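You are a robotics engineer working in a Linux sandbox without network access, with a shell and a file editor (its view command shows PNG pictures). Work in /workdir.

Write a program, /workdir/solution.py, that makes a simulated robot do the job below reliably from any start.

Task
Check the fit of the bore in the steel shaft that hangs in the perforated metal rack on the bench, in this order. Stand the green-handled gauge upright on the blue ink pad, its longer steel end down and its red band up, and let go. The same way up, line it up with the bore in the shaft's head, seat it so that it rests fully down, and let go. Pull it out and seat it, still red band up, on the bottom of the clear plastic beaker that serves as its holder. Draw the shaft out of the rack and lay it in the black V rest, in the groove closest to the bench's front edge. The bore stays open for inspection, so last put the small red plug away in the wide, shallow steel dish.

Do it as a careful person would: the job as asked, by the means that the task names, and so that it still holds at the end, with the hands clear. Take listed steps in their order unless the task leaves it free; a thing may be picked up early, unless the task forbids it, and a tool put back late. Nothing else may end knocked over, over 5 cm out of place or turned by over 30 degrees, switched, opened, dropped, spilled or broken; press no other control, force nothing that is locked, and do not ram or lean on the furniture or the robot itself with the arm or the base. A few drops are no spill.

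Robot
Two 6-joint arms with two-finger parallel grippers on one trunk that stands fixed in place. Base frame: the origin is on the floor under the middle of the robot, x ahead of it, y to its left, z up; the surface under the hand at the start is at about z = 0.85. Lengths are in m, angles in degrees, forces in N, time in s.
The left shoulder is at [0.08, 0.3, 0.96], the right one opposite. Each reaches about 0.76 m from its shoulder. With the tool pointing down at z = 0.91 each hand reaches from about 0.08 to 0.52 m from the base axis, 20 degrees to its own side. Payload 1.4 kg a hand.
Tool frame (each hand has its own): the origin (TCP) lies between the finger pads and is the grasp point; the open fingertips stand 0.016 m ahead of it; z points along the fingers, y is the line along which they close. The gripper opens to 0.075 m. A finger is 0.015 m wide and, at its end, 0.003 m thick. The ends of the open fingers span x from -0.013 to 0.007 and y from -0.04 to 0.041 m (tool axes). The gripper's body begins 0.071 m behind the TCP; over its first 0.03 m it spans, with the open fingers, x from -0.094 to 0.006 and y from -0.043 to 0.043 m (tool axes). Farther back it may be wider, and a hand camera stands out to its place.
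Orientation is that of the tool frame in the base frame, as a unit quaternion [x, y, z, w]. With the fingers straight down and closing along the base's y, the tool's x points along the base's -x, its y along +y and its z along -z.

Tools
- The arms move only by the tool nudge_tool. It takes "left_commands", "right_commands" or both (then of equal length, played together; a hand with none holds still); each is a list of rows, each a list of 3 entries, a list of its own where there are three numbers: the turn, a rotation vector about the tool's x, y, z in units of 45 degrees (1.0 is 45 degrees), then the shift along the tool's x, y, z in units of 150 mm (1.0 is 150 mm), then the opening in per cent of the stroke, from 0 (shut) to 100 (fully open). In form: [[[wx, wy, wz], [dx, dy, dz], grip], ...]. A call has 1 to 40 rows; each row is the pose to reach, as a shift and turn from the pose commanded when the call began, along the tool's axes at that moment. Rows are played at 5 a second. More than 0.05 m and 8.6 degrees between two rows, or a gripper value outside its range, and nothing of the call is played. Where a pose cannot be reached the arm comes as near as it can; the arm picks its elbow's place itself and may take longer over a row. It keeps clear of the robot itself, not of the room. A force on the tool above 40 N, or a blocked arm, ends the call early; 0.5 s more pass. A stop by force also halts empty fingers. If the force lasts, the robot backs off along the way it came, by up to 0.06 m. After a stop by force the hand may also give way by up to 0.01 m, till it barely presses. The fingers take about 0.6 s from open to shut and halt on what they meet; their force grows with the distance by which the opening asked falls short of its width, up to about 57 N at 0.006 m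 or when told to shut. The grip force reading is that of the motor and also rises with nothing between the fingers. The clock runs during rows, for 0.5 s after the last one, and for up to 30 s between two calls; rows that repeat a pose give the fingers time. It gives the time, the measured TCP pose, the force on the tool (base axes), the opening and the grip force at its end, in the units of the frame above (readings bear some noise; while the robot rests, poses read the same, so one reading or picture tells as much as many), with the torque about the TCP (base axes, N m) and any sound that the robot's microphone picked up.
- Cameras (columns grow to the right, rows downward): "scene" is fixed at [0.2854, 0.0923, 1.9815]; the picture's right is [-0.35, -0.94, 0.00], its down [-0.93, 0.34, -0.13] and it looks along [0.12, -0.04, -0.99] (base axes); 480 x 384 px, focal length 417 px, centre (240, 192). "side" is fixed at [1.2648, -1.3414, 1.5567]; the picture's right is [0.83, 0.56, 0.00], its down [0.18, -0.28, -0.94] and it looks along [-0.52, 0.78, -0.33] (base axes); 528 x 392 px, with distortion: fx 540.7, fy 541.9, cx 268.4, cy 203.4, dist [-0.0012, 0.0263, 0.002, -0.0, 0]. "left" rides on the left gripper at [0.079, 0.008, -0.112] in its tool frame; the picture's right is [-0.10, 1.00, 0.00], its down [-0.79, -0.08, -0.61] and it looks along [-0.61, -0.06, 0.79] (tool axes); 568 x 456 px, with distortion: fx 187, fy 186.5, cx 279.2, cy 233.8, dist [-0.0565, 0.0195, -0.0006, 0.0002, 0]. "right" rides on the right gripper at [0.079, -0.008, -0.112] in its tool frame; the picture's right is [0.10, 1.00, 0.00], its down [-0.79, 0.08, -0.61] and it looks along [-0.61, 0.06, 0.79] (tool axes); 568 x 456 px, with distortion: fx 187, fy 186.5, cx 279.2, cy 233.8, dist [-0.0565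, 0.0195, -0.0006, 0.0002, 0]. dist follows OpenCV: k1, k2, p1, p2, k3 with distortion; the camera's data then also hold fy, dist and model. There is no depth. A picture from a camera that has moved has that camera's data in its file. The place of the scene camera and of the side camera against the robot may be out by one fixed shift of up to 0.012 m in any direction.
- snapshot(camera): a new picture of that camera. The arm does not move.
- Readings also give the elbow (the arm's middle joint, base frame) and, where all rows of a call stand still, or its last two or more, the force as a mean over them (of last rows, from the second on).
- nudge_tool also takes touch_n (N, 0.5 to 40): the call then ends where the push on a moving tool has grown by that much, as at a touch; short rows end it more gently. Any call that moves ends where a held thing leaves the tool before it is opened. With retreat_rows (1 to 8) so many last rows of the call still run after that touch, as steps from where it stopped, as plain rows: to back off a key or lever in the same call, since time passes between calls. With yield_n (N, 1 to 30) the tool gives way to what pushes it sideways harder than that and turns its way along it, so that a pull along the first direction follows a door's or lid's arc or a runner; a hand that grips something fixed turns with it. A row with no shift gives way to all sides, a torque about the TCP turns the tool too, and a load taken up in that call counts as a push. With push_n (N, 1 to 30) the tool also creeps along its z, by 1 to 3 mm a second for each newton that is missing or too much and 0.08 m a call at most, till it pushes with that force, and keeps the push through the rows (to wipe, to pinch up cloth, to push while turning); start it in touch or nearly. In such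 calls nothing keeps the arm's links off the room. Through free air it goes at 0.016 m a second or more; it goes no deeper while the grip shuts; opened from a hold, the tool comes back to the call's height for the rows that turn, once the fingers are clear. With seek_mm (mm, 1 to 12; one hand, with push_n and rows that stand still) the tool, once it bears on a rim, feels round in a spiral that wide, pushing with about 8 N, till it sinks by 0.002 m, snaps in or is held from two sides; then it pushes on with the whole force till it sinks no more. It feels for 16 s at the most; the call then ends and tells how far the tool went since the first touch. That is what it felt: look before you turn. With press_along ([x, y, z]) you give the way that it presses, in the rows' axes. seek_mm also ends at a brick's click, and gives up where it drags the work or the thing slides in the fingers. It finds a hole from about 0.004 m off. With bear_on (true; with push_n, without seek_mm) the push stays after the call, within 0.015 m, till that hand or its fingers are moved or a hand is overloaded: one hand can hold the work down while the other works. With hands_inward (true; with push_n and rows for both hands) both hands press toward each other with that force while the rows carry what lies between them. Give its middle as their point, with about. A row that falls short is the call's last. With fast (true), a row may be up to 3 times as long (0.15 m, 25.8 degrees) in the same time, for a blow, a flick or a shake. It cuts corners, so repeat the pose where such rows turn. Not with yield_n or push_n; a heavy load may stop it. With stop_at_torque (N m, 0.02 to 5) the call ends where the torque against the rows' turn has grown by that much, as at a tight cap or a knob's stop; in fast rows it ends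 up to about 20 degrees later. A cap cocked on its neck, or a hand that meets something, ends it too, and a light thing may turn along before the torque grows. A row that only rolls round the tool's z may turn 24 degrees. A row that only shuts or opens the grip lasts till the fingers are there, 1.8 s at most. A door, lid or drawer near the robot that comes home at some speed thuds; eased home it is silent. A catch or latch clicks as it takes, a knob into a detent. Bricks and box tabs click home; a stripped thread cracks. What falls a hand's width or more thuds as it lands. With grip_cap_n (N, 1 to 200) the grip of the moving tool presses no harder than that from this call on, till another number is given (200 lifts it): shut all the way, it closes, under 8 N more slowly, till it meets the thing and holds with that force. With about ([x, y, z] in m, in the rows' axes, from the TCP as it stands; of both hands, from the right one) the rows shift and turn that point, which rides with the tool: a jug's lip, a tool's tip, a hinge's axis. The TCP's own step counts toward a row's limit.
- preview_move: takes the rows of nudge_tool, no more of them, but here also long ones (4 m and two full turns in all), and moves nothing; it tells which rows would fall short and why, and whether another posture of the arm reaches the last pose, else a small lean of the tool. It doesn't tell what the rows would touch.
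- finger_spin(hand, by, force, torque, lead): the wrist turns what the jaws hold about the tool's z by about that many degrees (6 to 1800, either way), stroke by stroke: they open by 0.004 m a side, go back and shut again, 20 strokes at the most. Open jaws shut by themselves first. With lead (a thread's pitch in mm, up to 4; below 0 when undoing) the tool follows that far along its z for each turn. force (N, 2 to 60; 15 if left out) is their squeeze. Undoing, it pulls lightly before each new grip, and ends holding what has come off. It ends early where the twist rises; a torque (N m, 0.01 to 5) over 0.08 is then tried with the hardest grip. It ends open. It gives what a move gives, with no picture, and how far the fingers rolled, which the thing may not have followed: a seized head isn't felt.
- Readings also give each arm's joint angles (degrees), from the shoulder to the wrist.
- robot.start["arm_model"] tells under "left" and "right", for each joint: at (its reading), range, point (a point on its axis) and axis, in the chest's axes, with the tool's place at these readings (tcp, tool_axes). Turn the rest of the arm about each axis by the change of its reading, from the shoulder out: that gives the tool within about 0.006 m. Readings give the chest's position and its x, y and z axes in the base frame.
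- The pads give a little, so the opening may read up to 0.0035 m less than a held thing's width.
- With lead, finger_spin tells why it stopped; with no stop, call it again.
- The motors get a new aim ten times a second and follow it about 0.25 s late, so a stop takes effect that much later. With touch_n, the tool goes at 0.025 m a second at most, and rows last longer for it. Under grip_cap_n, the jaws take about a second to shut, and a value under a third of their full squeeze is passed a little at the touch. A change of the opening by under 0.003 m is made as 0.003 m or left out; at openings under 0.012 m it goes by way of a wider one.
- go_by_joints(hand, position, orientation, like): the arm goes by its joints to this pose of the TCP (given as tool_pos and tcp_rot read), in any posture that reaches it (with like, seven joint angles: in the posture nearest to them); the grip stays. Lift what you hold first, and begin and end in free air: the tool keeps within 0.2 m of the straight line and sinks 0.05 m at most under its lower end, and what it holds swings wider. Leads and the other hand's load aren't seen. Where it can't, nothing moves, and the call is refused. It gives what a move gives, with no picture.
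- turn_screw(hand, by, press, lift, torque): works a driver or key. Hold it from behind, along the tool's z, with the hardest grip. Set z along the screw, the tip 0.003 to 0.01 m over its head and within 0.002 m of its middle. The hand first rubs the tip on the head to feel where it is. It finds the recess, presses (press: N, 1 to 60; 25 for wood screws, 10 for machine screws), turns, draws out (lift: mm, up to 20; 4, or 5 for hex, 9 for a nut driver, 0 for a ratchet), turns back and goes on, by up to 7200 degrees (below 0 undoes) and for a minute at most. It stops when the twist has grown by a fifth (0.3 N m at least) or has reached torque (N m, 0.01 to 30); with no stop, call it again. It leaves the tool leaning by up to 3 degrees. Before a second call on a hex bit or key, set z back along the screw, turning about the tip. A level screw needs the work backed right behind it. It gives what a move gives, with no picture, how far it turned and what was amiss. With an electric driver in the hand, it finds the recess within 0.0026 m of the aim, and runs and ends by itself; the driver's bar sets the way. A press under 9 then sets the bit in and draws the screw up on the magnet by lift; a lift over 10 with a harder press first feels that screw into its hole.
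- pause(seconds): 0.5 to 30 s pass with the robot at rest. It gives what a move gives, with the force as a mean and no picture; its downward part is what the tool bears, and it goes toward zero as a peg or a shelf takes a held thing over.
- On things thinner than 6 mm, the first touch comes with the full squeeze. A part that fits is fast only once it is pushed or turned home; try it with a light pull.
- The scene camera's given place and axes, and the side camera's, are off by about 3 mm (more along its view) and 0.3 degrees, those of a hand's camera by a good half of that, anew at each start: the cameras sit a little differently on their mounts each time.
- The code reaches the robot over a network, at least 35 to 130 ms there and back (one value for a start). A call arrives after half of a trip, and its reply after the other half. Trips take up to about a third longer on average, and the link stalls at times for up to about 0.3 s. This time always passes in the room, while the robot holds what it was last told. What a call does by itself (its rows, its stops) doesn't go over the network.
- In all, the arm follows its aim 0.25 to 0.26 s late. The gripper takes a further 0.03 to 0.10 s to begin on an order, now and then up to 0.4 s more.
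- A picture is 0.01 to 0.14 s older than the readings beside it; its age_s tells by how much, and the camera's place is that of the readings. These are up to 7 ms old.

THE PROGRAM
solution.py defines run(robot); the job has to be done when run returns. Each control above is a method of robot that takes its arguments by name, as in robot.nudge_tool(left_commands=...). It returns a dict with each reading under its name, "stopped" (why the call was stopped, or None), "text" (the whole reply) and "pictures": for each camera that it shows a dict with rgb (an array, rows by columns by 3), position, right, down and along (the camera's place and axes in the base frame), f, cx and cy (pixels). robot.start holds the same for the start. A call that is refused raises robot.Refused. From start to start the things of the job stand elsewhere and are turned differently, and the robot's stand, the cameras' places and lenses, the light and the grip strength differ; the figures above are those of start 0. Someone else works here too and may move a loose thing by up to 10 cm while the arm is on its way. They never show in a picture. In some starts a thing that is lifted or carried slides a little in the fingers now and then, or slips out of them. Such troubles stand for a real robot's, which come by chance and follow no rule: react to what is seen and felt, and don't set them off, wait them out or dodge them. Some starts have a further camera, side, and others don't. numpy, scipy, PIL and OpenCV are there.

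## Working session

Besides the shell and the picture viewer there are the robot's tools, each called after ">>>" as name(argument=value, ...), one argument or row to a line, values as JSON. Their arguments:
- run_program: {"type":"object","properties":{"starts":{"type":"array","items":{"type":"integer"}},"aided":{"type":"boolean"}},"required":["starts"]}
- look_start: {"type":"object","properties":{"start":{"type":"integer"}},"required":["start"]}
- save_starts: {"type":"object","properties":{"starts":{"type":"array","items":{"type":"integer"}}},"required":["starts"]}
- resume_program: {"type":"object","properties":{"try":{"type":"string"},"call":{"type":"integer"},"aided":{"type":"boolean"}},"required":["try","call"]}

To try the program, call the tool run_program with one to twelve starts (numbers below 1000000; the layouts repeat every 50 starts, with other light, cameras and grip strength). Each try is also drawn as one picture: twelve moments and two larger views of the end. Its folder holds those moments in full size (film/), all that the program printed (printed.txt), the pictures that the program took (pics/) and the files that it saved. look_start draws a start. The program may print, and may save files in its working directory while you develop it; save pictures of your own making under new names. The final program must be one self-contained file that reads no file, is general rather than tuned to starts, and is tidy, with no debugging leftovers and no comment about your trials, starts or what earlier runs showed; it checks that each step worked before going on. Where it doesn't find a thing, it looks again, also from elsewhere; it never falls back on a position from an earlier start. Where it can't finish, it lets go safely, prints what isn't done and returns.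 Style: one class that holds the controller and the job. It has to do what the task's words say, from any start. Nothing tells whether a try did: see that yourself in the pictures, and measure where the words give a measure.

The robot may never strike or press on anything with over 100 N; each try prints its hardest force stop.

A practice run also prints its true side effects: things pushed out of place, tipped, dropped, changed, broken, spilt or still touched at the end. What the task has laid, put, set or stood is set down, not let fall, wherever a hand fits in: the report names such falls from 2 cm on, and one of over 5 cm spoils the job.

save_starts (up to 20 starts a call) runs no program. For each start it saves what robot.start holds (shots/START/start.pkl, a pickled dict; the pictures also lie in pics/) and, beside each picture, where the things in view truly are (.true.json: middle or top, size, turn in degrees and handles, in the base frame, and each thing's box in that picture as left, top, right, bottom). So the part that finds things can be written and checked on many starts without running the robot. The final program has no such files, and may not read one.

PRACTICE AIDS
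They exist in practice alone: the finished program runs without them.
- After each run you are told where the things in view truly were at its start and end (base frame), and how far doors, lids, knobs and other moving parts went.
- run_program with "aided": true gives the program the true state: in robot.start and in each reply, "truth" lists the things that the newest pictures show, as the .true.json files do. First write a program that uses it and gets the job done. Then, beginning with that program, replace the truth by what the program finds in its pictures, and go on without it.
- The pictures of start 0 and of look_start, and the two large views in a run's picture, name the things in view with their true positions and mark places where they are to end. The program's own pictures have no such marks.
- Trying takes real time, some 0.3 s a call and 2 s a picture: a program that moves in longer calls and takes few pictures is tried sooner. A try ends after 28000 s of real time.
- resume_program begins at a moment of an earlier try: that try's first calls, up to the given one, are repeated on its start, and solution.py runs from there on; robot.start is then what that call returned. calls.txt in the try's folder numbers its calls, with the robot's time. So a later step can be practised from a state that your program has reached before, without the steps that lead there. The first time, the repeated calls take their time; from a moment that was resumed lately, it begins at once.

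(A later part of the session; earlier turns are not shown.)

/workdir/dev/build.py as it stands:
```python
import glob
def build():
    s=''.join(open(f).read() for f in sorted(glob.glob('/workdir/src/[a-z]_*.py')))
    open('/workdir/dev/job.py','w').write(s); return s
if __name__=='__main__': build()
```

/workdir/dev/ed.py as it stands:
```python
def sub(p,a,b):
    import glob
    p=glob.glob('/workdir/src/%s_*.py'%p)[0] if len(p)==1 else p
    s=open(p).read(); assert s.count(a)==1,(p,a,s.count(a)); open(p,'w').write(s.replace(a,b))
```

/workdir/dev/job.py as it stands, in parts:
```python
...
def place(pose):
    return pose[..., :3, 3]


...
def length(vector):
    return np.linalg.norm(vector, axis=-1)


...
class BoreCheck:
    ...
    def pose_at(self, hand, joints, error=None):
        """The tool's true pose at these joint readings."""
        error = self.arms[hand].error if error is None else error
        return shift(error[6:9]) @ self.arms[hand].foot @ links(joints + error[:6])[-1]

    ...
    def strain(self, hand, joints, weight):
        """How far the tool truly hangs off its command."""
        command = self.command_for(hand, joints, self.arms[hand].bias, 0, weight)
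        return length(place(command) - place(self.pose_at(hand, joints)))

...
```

```bash
cd /workdir/dev; cat > /tmp/e.py <<'EOF'
from ed import sub
sub('d','''        Rows of nudge_tool take a large strain for a blocked arm, so there the arm hops.
''','''        Rows of nudge_tool take a large strain for a blocked arm, the sooner if the tool hardly
        moves, so there the arm hops.
''')
sub('d','''            hops = hops or self.strain(hand, path, loads[-1]).max() > arm.strain_limit
''','''            way = length(place(self.pose_at(hand, path[-1]) - self.pose_at(hand, arm.aim)))
            limit = arm.strain_limit * (0.55 if way < 0.006 and len(paths) == 1 else 1)
            hops = hops or self.strain(hand, path, loads[-1]).max() > limit
''')
EOF
PYTHONPATH=. python /tmp/e.py && python build.py; grep -a "^PLAN" ../runs/040_start28/log.txt | sed 's/  */ /g' | cut -c1-170 | tail -7; dev=.; ./lg 040_start28 '> make_room' 40 | cut -c1-120 | head -32
```

```text
PLAN gauge beaker c2.6 l:beaker g128 l 0 p -0 q5 12 q6 -4 0.9s
PLAN shaft rest c14.9 l:rack g163 l 20 p 20 q5 1 q6 -3 | l:air g163 l 20 p 20 q5 37 q6 13 | r:air g 94 l 10 p 10 q5 -44 q6 -10 | r:rest g 94 l 10 p 72 q5 -11 q6 86 3.6s
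PLAN shaft rest c13.0 l:air g162 l 20 p 20 q5 28 q6 8 | r:air g 94 l 10 p 10 q5 -44 q6 -10 | r:rest g 94 l 10 p 72 q5 -11 q6 86 1.0s
PLAN shaft rest c6.0 r:rest g 95 l 10 p 72 q5 -11 q6 86 0.6s
PLAN shaft rest c7.6 r:rest g 93 l 10 p 72 q5 -11 q6 87 0.6s
PLAN plug dish c1.9 l:bench g 19 l 46 p 46 q5 -16 q6 -20 | l:dish g 19 l 46 p 46 q5 18 q6 18 3.6s
PLAN plug dish c0.6 l:dish g 20 l 46 p 46 q5 -20 q6 -25 1.3s
 > make_room
 > take gauge
 #186 t399.1 l n35 at [279.9 560.5 1154.4] miss [-0.1 0.5 4.4] gap 67.6 w0.0 
 > grasp gauge
 #187 t402.9 r n16 at [496.7 -249.5 1021.2] miss [1.6 -0.8 -0.6] gap 67.8 w0.0 
 #188 t403.8 r n2 at [496. -248.9 1020.9] miss [0.8 -0.2 -0.8] gap 67.8 w0.0 
 track gauge [37] True q 0.63 moved [-2.4 -2.8 -0.8] [-0.03 -0.9] err [-1.6 0.2 -0.3] tilt 0.9 true 0
 #190 t406.4 r n9 at [523.1 -252.5 977.6] miss [-3.1 -1.1 -1.2] gap 67.8 w0.0 
 #191 t407.4 r n2 at [527.5 -251.9 978.6] miss [1.2 -0.5 -0.1] gap 67.8 w0.0 
 #192 t408.8 r n3 at [528.5 -251.5 979.4] miss [2.1 -0.1 0.8] gap 26.8 w0.0 
 #193 t410.4 r n5 at [529.3 -250.4 980.7] miss [2.9 1.1 2.2] gap 26.8 w2.6 T[529 -251 923]/1
 #194 t414.4 r n17 at [499.9 -229.4 981.9] miss [0.2 1.3 -1.2] gap 26.8 w2.6 T[498 -228 924]/1
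 track beaker [38, 39] True q 0.45 moved [3.3 -3.6 0.] [0. 0.] err [-1. -2.1 0.] tilt 0.0 true 0
 > set_down gauge
 #197 t416.3 r n5 at [498.2 -230. 979.4] miss [-1.4 0.7 -3.9] gap 26.8 w-1.0 T[496 -229 923]/2
 #198 t417.9 r n5 at [498.4 -230.6 979.5] miss [-1.2 0.1 -3.8] gap 26.8 w0.0 T[496 -229 923]/2
 #199 t419.3 r n3 at [498.8 -230.8 979.9] miss [-0.8 -0.1 -3.4] gap 66.9 w0.0 
 #200 t421.3 r n7 at [465. -229.4 1025.7] miss [0.9 1.4 0.8] gap 66.9 w0.0 
 track gauge [40, 41] True q 0.60 moved [-6.7 4.6 -2.2] [0. 0.] err [-0.7 0.4 -1.7] tilt 0.0 true 0
PLAN shaft rest c14.9 l:rack g163 l 20 p 20 q5 1 q6 -3 | l:air g163 l 20 p 20 q5 37 q6 13 | r:air g 94 l 10 p 10 q5 -44 
 > take shaft
 #203 t429.4 r n16 at [279.7 -559.8 1152.5] miss [-0.4 0.3 2.6] gap 66.9 w0.0 
 > grasp shaft
 #204 t434.4 l n22 at [596.1 107.9 1036.8] miss [-0.3 1. -2.5] gap 74.7 w0.0 
 track shaft [42] True q 0.31 moved [1.8 -4.4 1.9] [-0. 0.] err [2.9 -5.4 1.9] tilt 0.0 true 0
 #206 t437.2 l n10 at [644.8 81.6 1022.7] miss [-1.2 -1.2 0.2] gap 74.7 w0.0 
 #207 t438.6 l n3 at [645.9 83.1 1022.4] miss [-0.1 0.3 -0.1] gap 42.9 w0.0 
 #208 t439.4 l n0 at [646. 83.8 1023.6] miss [0. 1. 1.1] gap 42.9 w9.0 T[647 85 948]/1
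 #209 t440.2 l n0 at [646.2 83.4 1024.3] miss [0.2 0.6 1.8] gap 42.9 w9.0 T[647 85 948]/1
 #210 t441.0 l n0 at [646.6 83.2 1024.7] miss [0.6 0.4 2.2] gap 42.9 w9.0 T[647 84 948]/1
 #211 t441.8 l n0 at [646.8 83.1 1026.1] miss [0.8 0.3 3.6] gap 42.9 w9.0 T[647 84 948]/1
 #212 t442.6 l n0 at [646.6 83.4 1026.7] miss [0.7 0.6 4.2] gap 42.9 w9.0 T[647 85 948]/1
```

```bash
cd /workdir; ls; wc -l src/*.py; cat dev/build.py; cat solution.py
```

```text
dev
pics
runs
shots
solution.py
src
src_old
start0
v
  237 src/a_geometry.py
  163 src/b_things.py
  377 src/c_vision.py
  341 src/d_motion.py
  206 src/e_survey.py
  178 src/f_plan.py
  342 src/g_job.py
 1844 total
import glob
def build():
    s=''.join(open(f).read() for f in sorted(glob.glob('/workdir/src/[a-z]_*.py')))
    open('/workdir/dev/job.py','w').write(s); return s
if __name__=='__main__': build()
import sys,os; sys.path.insert(0,'/workdir/dev')
from dbg import *
import traceback
def run(robot):
    job.ROUNDS=6
    J=Dbg(robot)
    try: J.work()
    except Exception: print(traceback.format_exc())
    print('END real %.0f'%(time.time()-J.t0))
```

```bash
cd /workdir; cat src/g_job.py
```

```text
    # Handling things.

    def spun(self, stance):
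        """The present grip, spun about the thing's axis to face as the stance does."""
        grip = self.arms[stance.hand].load.grip
        spin = np.arctan2(*stance.hold[1::-1, 1]) - np.arctan2(*grip[1::-1, 1])
        return turn("z", spin) @ grip

    def measure_load(self, hand, views):
        """Finds how the thing really sits in the fingers, where it may have slid or turned.

        The hand's own camera hardly shows a turn about the line along which the fingers close,
        so in doubt the other hand looks along that line.
        """
        load, tool, other = self.arms[hand].load, self.tool(hand), OTHER[hand]
        name, abreast = load.name, other in [view.camera for view in views]
        slid = self.track(name, views, LEANED if abreast else SLID, tool)
        turned = self.track(name, views, TURNED, tool, 1.12 * slid)
        if not abreast and (turned or load.shaken or not slid):
            guess = self.things[name]
            side = self.watch(other, place(middle_of(name, guess)), (15, 25, 40), tool[:3, 1])
            self.park(other)
            self.things[name] = guess
            turned = self.track(name, side, TURNED, tool)
            slid = self.track(name, views, SLID, tool)
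        if not (slid or turned):
            raise Setback(f"the {name} isn't seen in the {hand} hand")
        load.grip, load.width, load.shaken = inverse(self.things[name]) @ tool, self.gap(hand), False

    def slide(self, hand, way):
        """Takes a load out of its seat (way 1) or into it (-1), and tells how far short it ends.

        Each stride starts from where the tool has got to.  Where the load sticks, the push grows
        by some newtons; in a snug fit it is also rocked about its foot, wider and wider, and goes
        on at the lean that has set it free.
        """
        arm = self.arms[hand]
        poses, snug = arm.way_out.poses[::way], arm.way_out.kind == "bore"
        poses = np.vstack([between(first, last, 40) for first, last in zip(poses, poses[1:])])
        marks = way * poses[:, 2, 3]
        done = farthest = way * self.tool(hand)[2, 3]
        foot = shift(place(inverse(arm.load.grip)))
        closing = np.array([0, 1, 0, 0, 0, 0])
        across = np.r_[np.cross(closing[:3], arm.load.grip[2, :3]), 0, 0, 0]
        lean, stuck, push = np.zeros(6), 0, 1.0 * snug
        while marks[-1] - done > 0.003 and stuck < (44 if snug else 5 + 2 * way):
            rock = snug * 0.18 * DEG * (stuck % 22) * (np.cos(stuck) * closing
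                                                       + 0.6 * np.sin(stuck) * across)
            stride = min(np.searchsorted(marks, done + (0.004 if snug else 0.02)), len(poses) - 1)
            goal = poses[stride] @ foot @ twist(lean + rock) @ inverse(foot)
            arm.aim = self.read_joints(hand)
            self.move({hand: [self.joints_for(hand, goal)]},
                      {hand: WEIGHTS[arm.load.name][0] + way * push}, hops=True)
            done = way * self.tool(hand)[2, 3]
            if done > farthest + 0.002:
                lean, stuck, push = lean + rock, 0, max(0.6 * push, snug)
            else:
                stuck, push = stuck + 1, min(push + (0.3 if snug else 0.9), 5.5)
            farthest = max(farthest, done)
        return marks[-1] - done

    def enter_bore(self, hand, grip):
        """Dips the gauge's end aslant into the bore, draws it against the wall and rights it."""
        arm, mouth = self.arms[hand], self.things["shaft"] @ lift(BORE_MOUTH[1][0])
        bearing = np.arctan2(*(place(arm.foot) - place(mouth))[1::-1])
        toward = shift(place(mouth)) @ turn("z", bearing)
        corners = [toward @ shift([x, 0, z]) @ turn("y", lean * DEG) @ inverse(toward) @ mouth @ grip
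                   for x, z, lean in BORE_ENTRY]
        self.glide(hand, corners[0])
        self.settle(hand, 0.001, 0.003)
        for first, last in zip(corners, corners[1:]):
            self.move({hand: self.joints_for(hand, between(first, last, 7))},
                      {hand: WEIGHTS["gauge"][0] - 1.2 * (last is not corners[1])})

    def let_go(self, hand, gap):
        """Opens the fingers and draws them back."""
        arm = self.arms[hand]
        arm.load = arm.way_out = None
        self.open_to(hand, min(gap, STROKE))
        back = self.pose_at(hand, arm.aim) @ lift(-BACK_OFF * np.linspace(1, 0, 5))
        self.glide(hand, back[np.argmax(slack(self.joints_for(hand, back)) > 0)], 0.06)

    def grasp(self, name, stance):
        """Goes to a thing, looks at it again from there, and shuts the fingers on it."""
        hand, arm, kind = stance.hand, self.arms[stance.hand], stance.site.kind
        before, arm.opening = self.things[name], stance.gap
        spin = np.arctan2(*(inverse(before) @ stance.site.path[0])[1::-1, 0])
        hold = turn("z", spin) @ stance.hold
        self.travel(hand, before @ hold @ lift(-BACK_OFF))
        self.settle(hand)
        lying = abs(before[2, 2]) < 0.5
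        spread = {"air": (1, 1, 0, 6, 6, 5), "beaker": (3, 3, 0, 5, 5, 1)}.get(
            kind, (0, 0, 4 * lying, 5, 5, 1))
        if not self.track(name, [self.look(hand)], spread):
            raise Setback(f"the {name} isn't where it was")
        self.glide(hand, [self.things[name] @ hold @ lift(-0.02), self.things[name] @ hold], 0.04)
        self.settle(hand, 0.002, 0.003, 2)
        self.open_to(hand, 0.0)
        if abs(self.gap(hand) - stance.width) > 0.006:
            raise Setback(f"the fingers missed the {name}")
        pose = inverse(self.tool(hand)) @ self.things[name]
        pose[1, 3] = 0
        arm.load = Record(name=name, grip=inverse(pose), width=stance.width, lean=stance.lean,
                          source=stance.site, shaken=False)
        arm.centre = pose @ lift(WEIGHTS[name][1])

    def take(self, name, stance):
        """Takes a thing up where it rests, and notes its way out."""
        hand, arm = stance.hand, self.arms[stance.hand]
        self.park(OTHER[hand])
        self.grasp(name, stance)
        path = stance.site.path
        arm.way_out = Record(poses=path @ inverse(path[0]) @ self.tool(hand), kind=stance.site.kind)
        self.bear({hand: WEIGHTS[name][0]})
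        self.seats[name] = None

    def draw_out(self, hand):
        """Lifts a load out of its seat; one that sticks is let down again."""
        arm = self.arms[hand]
        name = arm.load.name
        if self.slide(hand, 1) > 0.008:
            self.slide(hand, -1)
            self.bear({hand: 0.0})
            self.let_go(hand, self.gap(hand) + 0.03)
            raise Setback(f"the {name} doesn't come free")
        arm.way_out = None
        self.bear({hand: WEIGHTS[name][0]}, 2)

    def hand_over(self, name, giving, taking):
        """Passes a thing from one hand to the other."""
        giver, taker = giving.hand, taking.hand
        self.travel(giver, giving.site.path[0] @ self.spun(giving))
        self.settle(giver)
        self.things[name] = self.tool(giver) @ inverse(self.arms[giver].load.grip)
        self.grasp(name, taking)
        self.arms[taker].load.source = self.arms[giver].load.source
        shares = np.linspace(0, WEIGHTS[name][0], 19)
        strains = self.strain(taker, self.arms[taker].aim, shares)
        self.bear({giver: 0.0, taker: shares[strains < self.arms[taker].strain_limit].max(initial=0)})
        self.let_go(giver, giving.gap)
        self.park(giver)
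        self.bear({taker: WEIGHTS[name][0]}, 2)

    def bore_views(self, hand, point):
        """Two pictures of a point over the shaft from different sides, each fixed on the shaft."""
        views = [self.look(hand)]
        for _ in range(2):
            across = np.cross(place(views[-1].pose) - point, [0, 0, 1])
            views += self.watch(OTHER[hand], point, (15, 25), across)
        self.park(OTHER[hand])
        views = [view for view in views if self.anchor(view, "shaft")]
        if len(views) < 2:
            raise Setback("the shaft's head isn't seen")
        return views[-2:]

    def line_up(self, name, stance):
        """Brings a held thing over its seat, and in line with it by what the pictures show."""
        hand, kind, bearer = stance.hand, stance.site.kind, stance.site.bearer
        self.park(OTHER[hand])
        above = lift(np.array([0.02, 0.01, 0.0])) @ stance.site.path[-1] @ self.spun(stance)
        self.travel(hand, above[np.argmax(slack(self.joints_for(hand, above)) > 0)])
        for _ in range(3):
            self.settle(hand)
            if kind == "bore":
                views = self.bore_views(hand, place(stance.site.path[-1]))
            else:
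                views = [self.look(hand), self.look("scene")]
            if bearer not in (None, "shaft"):
                self.confirm(bearer, views, (0, 0, 2 * (kind == "pad"), 4, 4, 0))
                stance.site = self.target(kind)
            self.measure_load(hand, views)
            top, pose = stance.site.path[-1], self.things[name]
            self.glide(hand, lift(0.004) @ top @ self.spun(stance))
            if (length((place(pose) - place(top))[:2]) < 0.008
                    and axis_of(pose) @ axis_of(top) > np.cos(4 * DEG)):
                break
        self.settle(hand, 0.001, 0.006)

    def set_down(self, name, stance):
        """Lowers a thing till its seat bears it, lets go, and looks whether it rests there."""
        hand, arm, kind = stance.hand, self.arms[stance.hand], stance.site.kind
        arm.way_out = Record(poses=stance.site.path @ self.spun(stance), kind=kind)
        if kind == "bore":
            self.enter_bore(hand, self.spun(stance))
        self.slide(hand, -1)
        self.bear({hand: -1.0})
        if self.tool(hand)[2, 3] > arm.way_out.poses[0, 2, 3] + 0.011:
            raise Setback(f"the {name} doesn't go down")
        self.bear({hand: 0.0})
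        self.things[name], self.seats[name] = stance.site.path[0], kind
        self.done |= {kind} & {step[1] for step in self.steps_left()[:1]}
        self.let_go(hand, stance.gap)
        views = [self.look(hand), self.look("scene")]
        self.confirm(name, views, (0, 0, 0, 4, 4, 3))
        if self.seat_of(name) != kind:
            raise Setback(f"the {name} doesn't rest in its place")
        self.things[name][2, 3] = stance.site.path[0][2, 3]

    def make_room(self, site):
        """Draws the beaker a little aside by the gauge in it, where it bars the shaft's way."""
        spot = self.spot_for_beaker(site)
        gauge, way = self.things["gauge"], spot - place(self.things["beaker"])
        if length(way) < 0.01:
            return
        path = shift([place(gauge), spot + 0.012 * way / length(way), spot])
        path[:, 2, 3] = gauge[2, 3] + np.array([0, 0.003, 0.003])
        way_aside = Record(kind="beaker", spare=SEATS["beaker"].spare, cost=0.0, path=path)
        grips = grips_of("gauge")
        found = [self.best_stances(hand, "gauge", grips, [way_aside]) for hand in HANDS]
        totals = np.array([grips.cost + costs for _, costs in found])
        if np.isinf(totals.min()):
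            raise Setback("no grip serves to draw the beaker aside")
        side, number = np.unravel_index(totals.argmin(), totals.shape)
        stance = found[side][0][number]
        stance.site = site_at("beaker", gauge)
        self.done.discard("beaker")
        self.take("gauge", stance)
        self.glide(stance.hand, path[1:] @ self.spun(stance), 0.02)
        self.things["beaker"] = shift(spot)
        self.confirm("beaker", [self.look(stance.hand), self.look("scene")], (0, 0, 0, 4, 4, 0))
        stance.site = self.target("beaker")
        self.set_down("gauge", stance)

    def advance(self, name, stances):
        """Does the next part of a plan."""
        if not stances:
            raise Setback(f"no grip serves to move the {name}")
        if not self.holder(name):
            self.take(name, stances[0])
            self.draw_out(stances[0].hand)
        elif len(stances) == 4:
            self.hand_over(name, *stances[1:3])
        else:
            self.line_up(name, stances[1])
            self.set_down(name, stances[1])

    def bring(self, name, kind):
        """Brings a thing to a seat; where no grip serves both ends, it is put down on the way."""
        for thing in {name, SEATS[kind].bearer} & self.unseen:
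            raise Setback(f"the {thing} isn't seen")
        if kind == "rest" and not self.holder(name) and self.least_cost(
                name, self.target(kind)) > CRAMPED_COST:
            self.make_room(self.target(kind))
        for _ in range(7):
            cost, stances = self.plan(name, [self.target(kind)])
            detour = DETOUR_COST + self.least_cost(name, self.target(kind))
            if cost > detour:
                further, aside = self.plan_aside(name)
                stances = aside if further + detour < cost else stances
            self.advance(name, stances)
            if self.seats[name] == kind:
                return
        raise Setback(f"the {name} doesn't get to its place")

    # The job.

    def recover(self):
        """Takes stock of what the hands hold, and gets both out of the cameras' way."""
        for hand in sorted(HANDS, key=lambda hand: self.arms[hand].weight):
            arm, other = self.arms[hand], self.arms[OTHER[hand]]
            if other.load and self.gap(OTHER[hand]) > EMPTY_GAP:
                arm.load = None
            elif arm.load and self.gap(hand) < EMPTY_GAP:
                self.things[arm.load.name], arm.load = arm.load.source.path[0], None
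        for hand, arm in self.arms.items():
            arm.weight = min(WEIGHTS[arm.load.name][0], arm.weight) if arm.load else 0.0
            self.adopt_pose(hand)
        for hand, arm in self.arms.items():
            room = self.clearance(hand, arm.aim, self.gap(hand), self.obstacles(), other="laden")
            if not arm.load and (room < 0.02 or arm.opening == 0):
                self.let_go(hand, max(self.gap(hand) + 0.02, arm.opening))
        for hand in sorted(HANDS, key=lambda hand: bool(self.arms[hand].load)):
            arm = self.arms[hand]
            if not arm.load:
                self.park(hand)
                continue
            arm.load.shaken = True
            self.bear({hand: WEIGHTS[arm.load.name][0]}, 3)
            if arm.way_out is not None:
                self.draw_out(hand)
            stance = self.cheapest(hand, self.air_sites(
                arm.load.name, np.multiply(WAITING_POINTS, [1, HANDS[hand], 1])))
            if stance:
                self.travel(hand, stance.site.path[0] @ self.spun(stance))

    def steps_left(self):
        return [step for step in STEPS if step[1] not in self.done]

    def work(self):
        """Does the steps in their order, and looks the bench over before, after and in trouble."""
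        for attempt in range(ROUNDS):
            try:
                if attempt == 0:
                    self.wake()
                self.recover()
                self.survey()
                if not self.steps_left() and not self.unseen & set(HOLDS):
                    print("All steps are done.")
                    return
                for name, kind, _ in self.steps_left():
                    self.bring(name, kind)
            except (Setback, self.robot.Refused) as setback:
                print(f"Setback: {setback}.")
                self.setbacks += 1
        self.give_up()

    def lower(self, hand):
        """Sets a load down on a free spot of the bench just as it is held, and lets go."""
        arm = self.arms[hand]
        centres, radii = self.balls(hand, arm.aim, self.gap(hand), arm.load)
        x, y, yaw = combinations(*FREE_SPOTS, np.arange(0, 360, 20) * DEG)
        pose = self.pose_at(hand, arm.aim)
        pose[:3, 3] = 0, 0, pose[2, 3] - (centres[:, 2] - radii).min()
        poses = resting(self.edge + x + 0.03, y, yaw, pose)
        poses = poses[slack(self.joints_for(hand, [poses, lift(0.04) @ poses])).min(0) > 0]
        pose = poses[self.clearance(hand, self.joints_for(hand, poses), STROKE,
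                                    self.obstacles()[1:], arm.load).argmax()]
        self.travel(hand, lift(0.04) @ pose)
        self.glide(hand, pose)
        self.bear({hand: 0.0})
        self.things[arm.load.name] = pose @ inverse(arm.load.grip)
        self.let_go(hand, STROKE)

    def give_up(self):
        """Sets down what the hands hold, clears the bench and tells what isn't done."""
        for attempt in range(4):
            try:
                self.recover()
                for name in filter(self.holder, HOLDS):
                    while self.holder(name) and attempt < 2:
                        self.advance(name, self.plan_aside(name)[1])
                    if self.holder(name):
                        self.lower(self.holder(name))
                    self.recover()
                break
            except (Setback, self.robot.Refused) as setback:
                print(f"Setback: {setback}.")
        for _, _, words in self.steps_left():
            print(f"Not done: {words}.")
        for name in self.unseen & set(HOLDS):
            print(f"Not seen at the end: the {name}.")
```

```bash
cd /workdir; cat src/a_geometry.py src/b_things.py
```

```text
"""Plug-gauge check of a shaft's bore with a two-armed robot.

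The rack's grid of holes serves as the measuring frame: the fixed camera and both arms are
calibrated on it, things are found by fitting their outlines to the pictures, and grips and
paths are chosen by testing reach and clearance.  Poses are 4 x 4 matrices in metres; a
thing's frame has its origin in the middle of its foot and z along its axis.
"""
import heapq
import itertools
from types import SimpleNamespace as Record

import cv2
import numpy as np
from scipy.optimize import least_squares
from scipy.spatial.transform import Rotation

DEG = np.pi / 180
HANDS = {"left": 1, "right": -1}
OTHER = {"left": "right", "right": "left"}

# The arm: link offsets, joint ranges, and how far each joint trails its command.
SHOULDER, UPPER_ARM, FOREARM, WRIST = 0.02, 0.264, (-0.06, 0.0, 0.245), 0.074
TOOL = (0.044, 0.0, 0.1663)
ELBOW_STRAIGHT = np.arctan2(-FOREARM[0], FOREARM[2])
JOINT_LOW = np.array([-110, -70, 22, -88, -88, -118]) * DEG
JOINT_HIGH = np.array([110, 118, 165, 88, 88, 118]) * DEG
JOINT_DRAG = np.array([0.2, 0.55, 0.35, 0.35, 0.2, 0.2]) * DEG
JOINT_STIFFNESS = np.array([80.0, 80.0, 80.0, 10.0, 10.0, 10.0])
LOAD_DRAG = np.array([0.0, 0.15, 0.18, 0.07, 0.07, 0.07])
STRAIN_LIMIT = 0.068
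STROKE, EMPTY_GAP = 0.075, 0.004

# An arm's errors: six joint zeros, the shift of its foot, the turn and shift of its camera.
ERROR_MEAN = np.r_[np.array([0, 0.5, 0, 1.5, 0, 0]) * DEG, np.zeros(9)]
ERROR_SPREAD = np.r_[np.array([0.6, 0.6, 0.7, 3, 2.5, 4]) * DEG, 0.012, 0.012, 0.004,
                     [0.15 * DEG] * 3, [0.0015] * 3]
SCENE_SPREAD = np.r_[[0.3 * DEG] * 3, [0.006] * 3]
SPREAD_UNITS = np.r_[[DEG] * 3, [0.001] * 3]
SIGHTING_SPREAD = np.r_[[0.25 * DEG] * 3, [0.001] * 3]

# Where a hand stops to calibrate: reach, height, then swing, yaw, pitch and roll in degrees.
CALIBRATION_STOPS = [(0.52, 1.14, 12, -35, 30, -60), (0.58, 1.12, 0, 0, 20, 0),
                     (0.47, 1.13, -12, 25, 42, 60), (0.32, 1.08, 20, -45, 52, 0)]

# Where a thing may change hands, wait or be put down, with x counted from the bench's front
# edge, and what changing hands or putting it down costs against an awkward grip.
HANDOVER_POINTS = [(0.15, 0.0, 1.08), (0.13, 0.1, 1.06), (0.13, -0.1, 1.06), (0.1, 0.0, 1.02),
                   (0.07, 0.0, 1.1)]
WAITING_POINTS = [(x, y, 1.08) for x in (0.06, 0.12, 0.17) for y in (0.56, 0.62)]
FREE_SPOTS = np.arange(0.07, 0.26, 0.03), np.arange(-15, 16) * 0.03
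HANDOVER_COST, DETOUR_COST = 2.5, 14.0

# From what cost on the way to the V rest counts as barred, and how far the beaker then yields.
CRAMPED_COST, BEAKER_SHIFT = 10.0, 0.036

# What the gripper hides from its camera: a finger's corners and the edge of the body.
FINGER_HULL = np.array([(0.009, -0.002, 0.018), (0.009, 0.005, 0.018), (-0.012, -0.002, 0.018),
                        (0.009, -0.002, -0.075), (0.009, 0.024, -0.075),
                        (-0.09, -0.002, -0.071), (-0.09, 0.024, -0.071)])
BODY_EDGE = (0.006, 0.0, -0.064)

# Balls (x, y, z, radius) that cover a finger, from its inner face outward, and the hand.
FINGER_BALLS = np.array(
    [(x, r * 0.7, z, r) for z, r, xs in [(0.0135, 0.0025, (0.004, -0.007)),
                                         (0.000, 0.004, (0.003, -0.011)),
                                         (-0.016, 0.006, (0.001, -0.021)),
                                         (-0.036, 0.009, (-0.002, -0.020, -0.038)),
                                         (-0.062, 0.016, (-0.008, -0.036, -0.064))] for x in xs])
HAND_BALLS = np.array(
    [(x, y, -0.084, 0.018) for x in (-0.012, -0.044, -0.077) for y in (-0.03, 0.03)]
    + [(-0.044, 0, -0.118, 0.036), (-0.044, 0, -0.166, 0.04), (0.086, 0, -0.123, 0.022)]
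    + [(x, 0, -0.127, 0.011) for x in (0.01, 0.032, 0.054)])
SPHERE = np.array([np.divide(corner, np.linalg.norm(corner))
                   for corner in itertools.product((-1, 0, 1), repeat=3) if any(corner)])


def shift(offset):
    """Poses that shift by the given vectors."""
    offset = np.asarray(offset, float)
    pose = np.tile(np.eye(4), offset.shape[:-1] + (1, 1))
    pose[..., :3, 3] = offset
    return pose


def turn(axis, angle):
    """Poses that turn about the axis "x", "y" or "z"."""
    angle = np.asarray(angle, float)
    i, j = {"x": (1, 2), "y": (2, 0), "z": (0, 1)}[axis]
    pose = np.tile(np.eye(4), angle.shape + (1, 1))
    pose[..., i, i] = pose[..., j, j] = np.cos(angle)
    pose[..., j, i] = np.sin(angle)
    pose[..., i, j] = -np.sin(angle)
    return pose


def twist(six):
    """Poses from a rotation vector followed by a shift."""
    six = np.asarray(six, float)
    pose = shift(six[..., 3:])
    turns = Rotation.from_rotvec(six[..., :3].reshape(-1, 3)).as_matrix()
    pose[..., :3, :3] = turns.reshape(six.shape[:-1] + (3, 3))
    return pose


def untwist(pose):
    """The rotation vectors and shifts of poses."""
    turns = Rotation.from_matrix(pose[..., :3, :3].reshape(-1, 3, 3)).as_rotvec()
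    return np.concatenate([turns.reshape(pose.shape[:-2] + (3,)), pose[..., :3, 3]], -1)


def inverse(pose):
    return np.linalg.inv(pose)


def place(pose):
    return pose[..., :3, 3]


def axis_of(pose):
    return pose[..., :3, 2]


def carry(pose, points):
    """Points (..., n, 3) given in the frames of poses (..., 4, 4), in the outer frame."""
    return points @ np.swapaxes(pose[..., :3, :3], -1, -2) + pose[..., None, :3, 3]


def length(vector):
    return np.linalg.norm(vector, axis=-1)


def lift(height):
    return shift(np.multiply.outer(height, [0, 0, 1.0]))


def aim(point, yaw, pitch, roll=0.0):
    """A tool pose: pitch counts downward from level, and at roll 0 the camera hangs below."""
    return shift(point) @ turn("z", yaw) @ turn("y", np.pi / 2 + pitch) @ turn("z", roll)


def between(first, last, count):
    """Poses along the straight way from first to last, without the first."""
    return first @ twist(np.outer(np.arange(1, count + 1) / count, untwist(inverse(first) @ last)))


def combinations(*ranges):
    return [grid.ravel() for grid in np.meshgrid(*ranges, indexing="ij")]


def links(joints):
    """The frames of the six joints and of the tool, from the arm's foot."""
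    frames = [turn("z", joints[..., 0])]
    offsets = [(SHOULDER, 0, 0), (0, 0, UPPER_ARM), FOREARM, (0, 0, WRIST), (0, 0, 0)]
    for index, (offset, axis) in enumerate(zip(offsets, "yyyxz"), 1):
        frames.append(frames[-1] @ shift(offset) @ turn(axis, joints[..., index]))
    return frames + [frames[-1] @ shift(TOOL)]


def solve_joints(pose):
    """The joint angles for tool poses from the arm's foot; out of reach, the elbow overextends."""
    wrist = place(pose) - pose[..., :3, :3] @ TOOL
    swing = np.arctan2(wrist[..., 1], wrist[..., 0])
    rest = turn("z", -swing) @ pose
    dip = np.arctan2(-rest[..., 2, 2], rest[..., 0, 2]) + np.pi / 2
    out = np.hypot(wrist[..., 0], wrist[..., 1]) - SHOULDER - WRIST * np.sin(dip)
    up = wrist[..., 2] - WRIST * np.cos(dip)
    fore = length(FOREARM)
    cosine = (out ** 2 + up ** 2 - UPPER_ARM ** 2 - fore ** 2) / (2 * UPPER_ARM * fore)
    bend = np.arccos(np.clip(cosine, -1, 1)) - np.sqrt(2 * np.clip(cosine - 1, 0, 1))
    lean = np.arctan2(out, up) - np.arctan2(fore * np.sin(bend), UPPER_ARM + fore * np.cos(bend))
    elbow = ELBOW_STRAIGHT + bend
    return np.stack([swing, lean, elbow, dip - lean - elbow,
                     -np.arcsin(np.clip(rest[..., 1, 2], -1, 1)),
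                     np.arctan2(rest[..., 1, 0], rest[..., 1, 1])], -1)


def within_range(joints):
    """Joint angles kept to their ranges; an arm that can't stretch so far just stays back."""
    lowest = JOINT_LOW - 6 * DEG * (np.arange(6) == 2)
    excess = np.maximum(lowest - joints, 0)[..., 2:3]
    return np.clip(joints + excess * [0, -0.49, 1, -0.51, 0, 0], lowest, JOINT_HIGH)


def slack(joints):
    """How far joints stay inside their ranges; near full reach, a degree stands for 2 mm."""
    bend, least = joints[..., 2] - ELBOW_STRAIGHT, JOINT_LOW[2] - ELBOW_STRAIGHT
    room = np.minimum(joints - JOINT_LOW, JOINT_HIGH - joints)
    room[..., 2] = np.minimum(0.56 * (bend * np.abs(bend) - least ** 2), JOINT_HIGH[2] - joints[..., 2])
    return room.min(-1)


def arm_balls(joints, gap, load=None):
    """Centres and radii of the balls that cover an arm, and its load if it has one."""
    frames = links(joints)
    finger = FINGER_BALLS + np.multiply.outer(gap, [[0, 0.5, 0, 0]])
    parts = [(frames[1], [(0, 0, z, 0.045) for z in (0.13, 0.2, UPPER_ARM)]),
             (frames[2], [(FOREARM[0], 0, z, 0.038) for z in (0.05, 0.115, 0.18)]),
             (frames[3], [(0, 0, 0, 0.042), (-0.06, 0, WRIST, 0.04), (-0.05, 0, 0.03, 0.03)]),
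             (frames[6], HAND_BALLS)] + ([] if load is None else [(frames[6], load)])
    parts = [(frame, np.asarray(balls)) for frame, balls in parts]
    centres = [carry(frame, balls[..., :3]) for frame, balls
               in parts + [(frames[6], finger), (frames[6], finger * [1, -1, 1, 1])]]
    radii = [balls[:, 3] for _, balls in parts] + 2 * [FINGER_BALLS[:, 3]]
    return np.concatenate(centres, -2), np.concatenate(radii)


def box(low, high):
    """An obstacle: a box square to the base."""
    low, high = np.array(low), np.array(high)
    return Record(inward=shift(-(low + high) / 2), half=(high - low) / 2, ring=None)


def tube(pose, radius, bottom, top, hollow=None):
    """An obstacle: a cylinder about the z of a pose, hollow out to the given radius."""
    ring = 0.0 if hollow is None else (radius + hollow) / 2
    return Record(inward=inverse(pose @ lift((bottom + top) / 2)), ring=ring,
                  half=np.array([radius - ring, (top - bottom) / 2]))


def distance_to(solids, points):
    """Signed distances of points from the nearest of some obstacles."""
    least = np.full(points.size // 3, np.inf)
    for solid in solids:
        local = carry(solid.inward, points.reshape(-1, 3)).T
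        if solid.ring is not None:
            local = np.stack([np.hypot(local[0], local[1]) - solid.ring, local[2]])
        beyond = np.abs(local) - solid.half[:, None]
        outside = np.sqrt((np.maximum(beyond, 0) ** 2).sum(0))
        least = np.minimum(least, outside + np.minimum(beyond.max(0), 0))
    return least.reshape(points.shape[:-1])


def apart(points, centres, radii):
    """The distances of points from the nearest of some balls."""
    squares = ((points ** 2).sum(-1)[..., None] + (centres ** 2).sum(-1)[..., None, :]
               - 2 * points @ np.swapaxes(centres, -1, -2))
    return (np.sqrt(np.maximum(squares, 0)) - radii).min(-1)


# The bench and the rack; the bench's front edge is measured from the first row of holes.
BENCH, RACK_SHELF, RACK_TOP, BENCH_FRONT = 0.85, 0.8803, 0.990, 0.34
RACK_GRID, HOLE_PITCH, RACK_MARGIN = (4, 6), (0.084, 0.0794), np.array([0.0557, 0.0596, 0.0])
HOLE_RADIUS, SLOT_HALF = 0.02175, 0.0136

# Round things, section by section: (bottom, top, radius at the bottom, radius at the top).
SHAPES = {
    "gauge": [(0.0, 0.0015, 0.012, 0.0137), (0.0015, 0.029, 0.0137, 0.0137),
              (0.029, 0.041, 0.0055, 0.0055), (0.041, 0.114, 0.0094, 0.0094),
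              (0.114, 0.1232, 0.0065, 0.0065), (0.1232, 0.137, 0.0137, 0.0137)],
    "shaft": [(0.0, 0.027, 0.0075, 0.0075), (0.028, 0.049, 0.0122, 0.0122),
              (0.047, 0.086, 0.009, 0.009), (0.084, 0.126, 0.0157, 0.0157),
              (0.1245, 0.132, 0.0197, 0.0197), (0.132, 0.137, 0.0235, 0.0235),
              (0.137, 0.177, 0.0215, 0.0215), (0.177, 0.1795, 0.0215, 0.0195)],
    "plug": [(0.0, 0.017, 0.013, 0.013), (0.017, 0.020, 0.017, 0.017),
             (0.020, 0.034, 0.006, 0.006)],
    "beaker": [(0.001, 0.084, 0.027, 0.032)],
    "dish": [(0.0, 0.040, 0.066, 0.0725)],
}

# How things can rest on a level surface, about the point under their middle.
POSTURES = {"gauge": [lift(0.0137) @ turn("y", -90 * DEG) @ lift(-0.0685),
                      turn("y", 180 * DEG) @ lift(-0.137), np.eye(4)],
            "shaft": [lift(0.0188) @ turn("y", -83.7 * DEG) @ lift(-0.09)],
            "plug": [lift(0.0166) @ turn("y", -77 * DEG) @ lift(-0.017), np.eye(4)]}
BORE_MOUTH = [(0.177, 0.014), (0.1795, 0.016)]
PAD_SIZE, PAD_TOP = (0.106, 0.067), 0.014

# The V rest, from the middle of its front groove: each row's y, and its height over the bench.
REST_ROWS, BLOCK_THICKNESS = ((0.054, 0.043), (-0.063, 0.030)), 0.022
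GROOVE_PITCH, GROOVE_DEPTH = 0.06, 0.022

# How things look: which sections have which kind of edges, and spots (x, y, z, weight) that
# have a shade or, with a weight below zero, lack it.
OUTLINES = {"gauge": {"green": [3], "all": [0, 1, 2, 5]}, "shaft": {"all": range(8)},
            "plug": {"red": range(3)}, "beaker": {"faint": [0]}, "dish": {"all": [0]}}
SPOTS = {
    "gauge": {"green": [(0, 0, z, 2) for z in (0.05, 0.064, 0.078, 0.092, 0.106)],
              "red": [(0, 0, 0.1185, 4)]},
    "plug": {"red": [(x, y, 0.016, 2) for x in (-0.007, 0.007) for y in (-0.007, 0.007)]},
    "pad": {"blue": [(x, y, PAD_TOP, 2) for x in (-0.038, 0, 0.038) for y in (-0.02, 0.02)]
            + [(x, y, PAD_TOP, -2) for x, y in ((0.07, 0), (-0.07, 0), (0, 0.05), (0, -0.05))]},
    "rest": {"dark": [(x, y, z, w) for x in np.arange(-0.015, 0.14, 0.03) for y, z, w in
                      [(y, height / 2, 2) for y, height in REST_ROWS] + [(-0.004, 0.004, -1)]]},
}

# Where things may be held: the place along the axis, the width there, and a cost.
HOLDS = {"gauge": [(0.055, 0.018, 0.3), (0.07, 0.018, 0.0), (0.085, 0.018, 0.0),
                   (0.1, 0.018, 0.3), (0.1305, 0.0274, 0.6)],
         "shaft": [(0.096, 0.032, 0.4), (0.103, 0.032, 0.2), (0.11, 0.032, 0.0),
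                   (0.157, 0.043, 0.5), (0.164, 0.043, 0.7)],
         "plug": [(0.0185, 0.034, 0.0), (0.029, 0.012, 1.5)]}
BACK_OFF = 0.055

# What it costs to stop so far short of a hold, and the steps of lean and spin between grips.
SHORT_GRIPS = {-0.004: 0.0, 0.0: 0.1, 0.004: 0.35, 0.008: 1.1, 0.011: 5.0}
GRIP_STEPS = {"gauge": (10, 7.5), "shaft": (10, 7.5), "plug": (4, 2.5)}

# The gauge's way into the bore: its foot's place toward the robot and over the mouth, its lean.
BORE_ENTRY = [(-0.004, 0.008, 7), (-0.004, 0.0, 7), (-0.0035, -0.0005, 7), (0.003, -0.001, 7),
              (0.002, -0.002, 0)]

# What things weigh in newtons, and where along their axis.
WEIGHTS = {"gauge": (2.6, 0.06), "shaft": (9.0, 0.117), "plug": (0.0, 0.015)}

# How well a thing's model has to fit for the thing to count as seen.
CERTAINTY = {"pad": 0.35, "beaker": 0.27, "dish": 0.3, "rest": 0.3, "shaft": 0.19, "gauge": 0.3,
             "plug": 0.4}
WORK_AREA = np.array([(0.3, -0.65), (0.8, 0.55)])

# How far a thing may have moved in the fingers, in degrees and millimetres by the tool's axes.
SLID, LEANED, TURNED = (0, 0, 0, 5, 3, 4), (1, 2, 1, 5, 3, 4), (2, 12, 2, 12, 5, 10)

# Where things rest: what bears them, their pose on it, how far they may be off that (across, in
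# height, in tilt), how far they rise to come clear, and how much wider the fingers open there.
SEATS = {
    "bench": Record(bearer=None, rise=0.04, spare=0.034),
    "pad": Record(bearer="pad", pose=lift(PAD_TOP), room=(0.022, 0.012, 16), rise=0.03, spare=0.04),
    "bore": Record(bearer="shaft", pose=lift(0.141), room=(0.01, 0.008, 16), rise=0.052,
                   spare=0.04),
    "beaker": Record(bearer="beaker", pose=lift(0.004), room=(0.022, 0.012, 20), rise=0.096,
                     spare=0.04),
    "rest": Record(bearer="rest", pose=shift([0, 0.094, 0.0385]) @ turn("x", np.pi / 2),
                   room=(0.02, 0.009, 16), rise=0.045, spare=0.016),
    "dish": Record(bearer="dish", pose=lift(0.014), room=(0.06, 0.04, 181), rise=0.045,
                   spare=0.02),
}
STEPS = [("gauge", "pad", "stand the gauge on the ink pad"),
         ("gauge", "bore", "seat the gauge in the shaft's bore"),
         ("gauge", "beaker", "seat the gauge in the beaker"),
         ("shaft", "rest", "lay the shaft in the V rest's front groove"),
         ("plug", "dish", "put the plug in the dish")]
ROUNDS = 12


def middle_of(name, pose):
    """A frame square to the base in the middle of a thing."""
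    return shift(place(pose @ lift(SHAPES[name][-1][1] / 2 if name in SHAPES else 0)))


def resting_spread(name, pose):
    """How far a resting thing may be off its known pose, in degrees and millimetres."""
    lying = abs(pose[2, 2]) < 0.5
    return 0, 0, 3 * (lying or name == "pad"), 4, 4, 1 * lying


def solids_of(name, pose):
    """The obstacles that stand for a thing."""
    if name == "pad":
        tin = box((-0.056, -0.037, 0), (0.056, 0.037, PAD_TOP + 0.002))
        tin.inward = tin.inward @ inverse(pose)
        return [tin]
    if name == "rest":
        low, high = place(pose) - [0.03, 0.011, 0], place(pose) + [0.15, 0.011, 0]
        return [box(low + [-0.004, -0.09, 0], high + [0, 0.07, 0.004])] + [
            box(low + [0, y, 0], high + [0, y, height]) for y, height in REST_ROWS]
    return [tube(pose, max(radii), bottom, top, min(radii) - 0.003 if len(SHAPES[name]) == 1
                 else None) for bottom, top, *radii in SHAPES[name]]


def balls_of(name, pose):
    """Balls (x, y, z, radius) that cover a thing."""
    balls = np.array([(0, 0, z, radius + 0.002) for bottom, top, radius, _ in SHAPES[name]
                      for z in np.linspace(bottom, top, 3 + int((top - bottom) / 0.02))[1:-1]])
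    return np.c_[carry(pose, balls[:, :3]), balls[:, 3]]


def grips_of(name):
    """Tool poses in a thing's frame at which the fingers meet just the section that they hold."""
    leans = np.arange(-30, 211, GRIP_STEPS[name][0]) * DEG
    index, lean, short = combinations(range(len(HOLDS[name])), leans, list(SHORT_GRIPS))
    height, width, cost = np.array(HOLDS[name])[index].T
    poses = (lift(height) @ aim([0, 0, 0], 0, lean) @ shift([0.003, 0, 0]) @ lift(-short))
    good = np.ones(len(poses), bool)
    for bottom, top, radius, _ in SHAPES[name]:
        across, along = combinations(np.linspace(-1, 1, 7), np.linspace(bottom, top, 12))
        chord = np.sqrt(np.maximum(radius ** 2 - width ** 2 / 4, 0))
        points = np.stack(np.broadcast_arrays(np.outer(chord, across), 0, along), -1)
        x, _, z = np.moveaxis(carry(inverse(poses), points), -1, 0)
        on_finger = (z < 0.019) & (x < 0.01) & (x > np.minimum(z, 0) - 0.018)
        good &= ~(on_finger.any(1) & (radius > width / 2 + 0.0015))
    cost = cost + [SHORT_GRIPS[key] for key in short]
    return Record(poses=poses[good], width=width[good], cost=cost[good], height=height[good],
                  lean=lean[good], held=np.zeros(good.sum(), bool))


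def site_at(kind, pose, cost=0.0):
    """A place where a thing rests, with the thing's poses on the way out."""
    seat = SEATS[kind]
    return Record(kind=kind, bearer=seat.bearer, spare=seat.spare, cost=cost,
                  path=lift(np.linspace(0, seat.rise, 3)) @ pose)


def rack_sites(pose, shoulder):
    """Ways to draw the shaft from the rack: up, then leaning more or less toward a shoulder."""
    hole = np.r_[place(pose)[:2], RACK_TOP]
    toward = shift(hole) @ turn("z", np.arctan2(*(shoulder - hole)[1::-1]))
    rises, shares = np.array([0, 0.03, 0.06, 0.09, 0.12, 0.148]), np.array([0, 0, 0.5, 1, 1, 1])
    return [Record(kind="rack", bearer=None, spare=0.04, cost=(lean / 20) ** 2,
                   path=toward @ turn("y", shares * lean * DEG) @ lift(rises) @ inverse(toward)
                   @ pose) for lean in (0, 10, 18, 26)]
```

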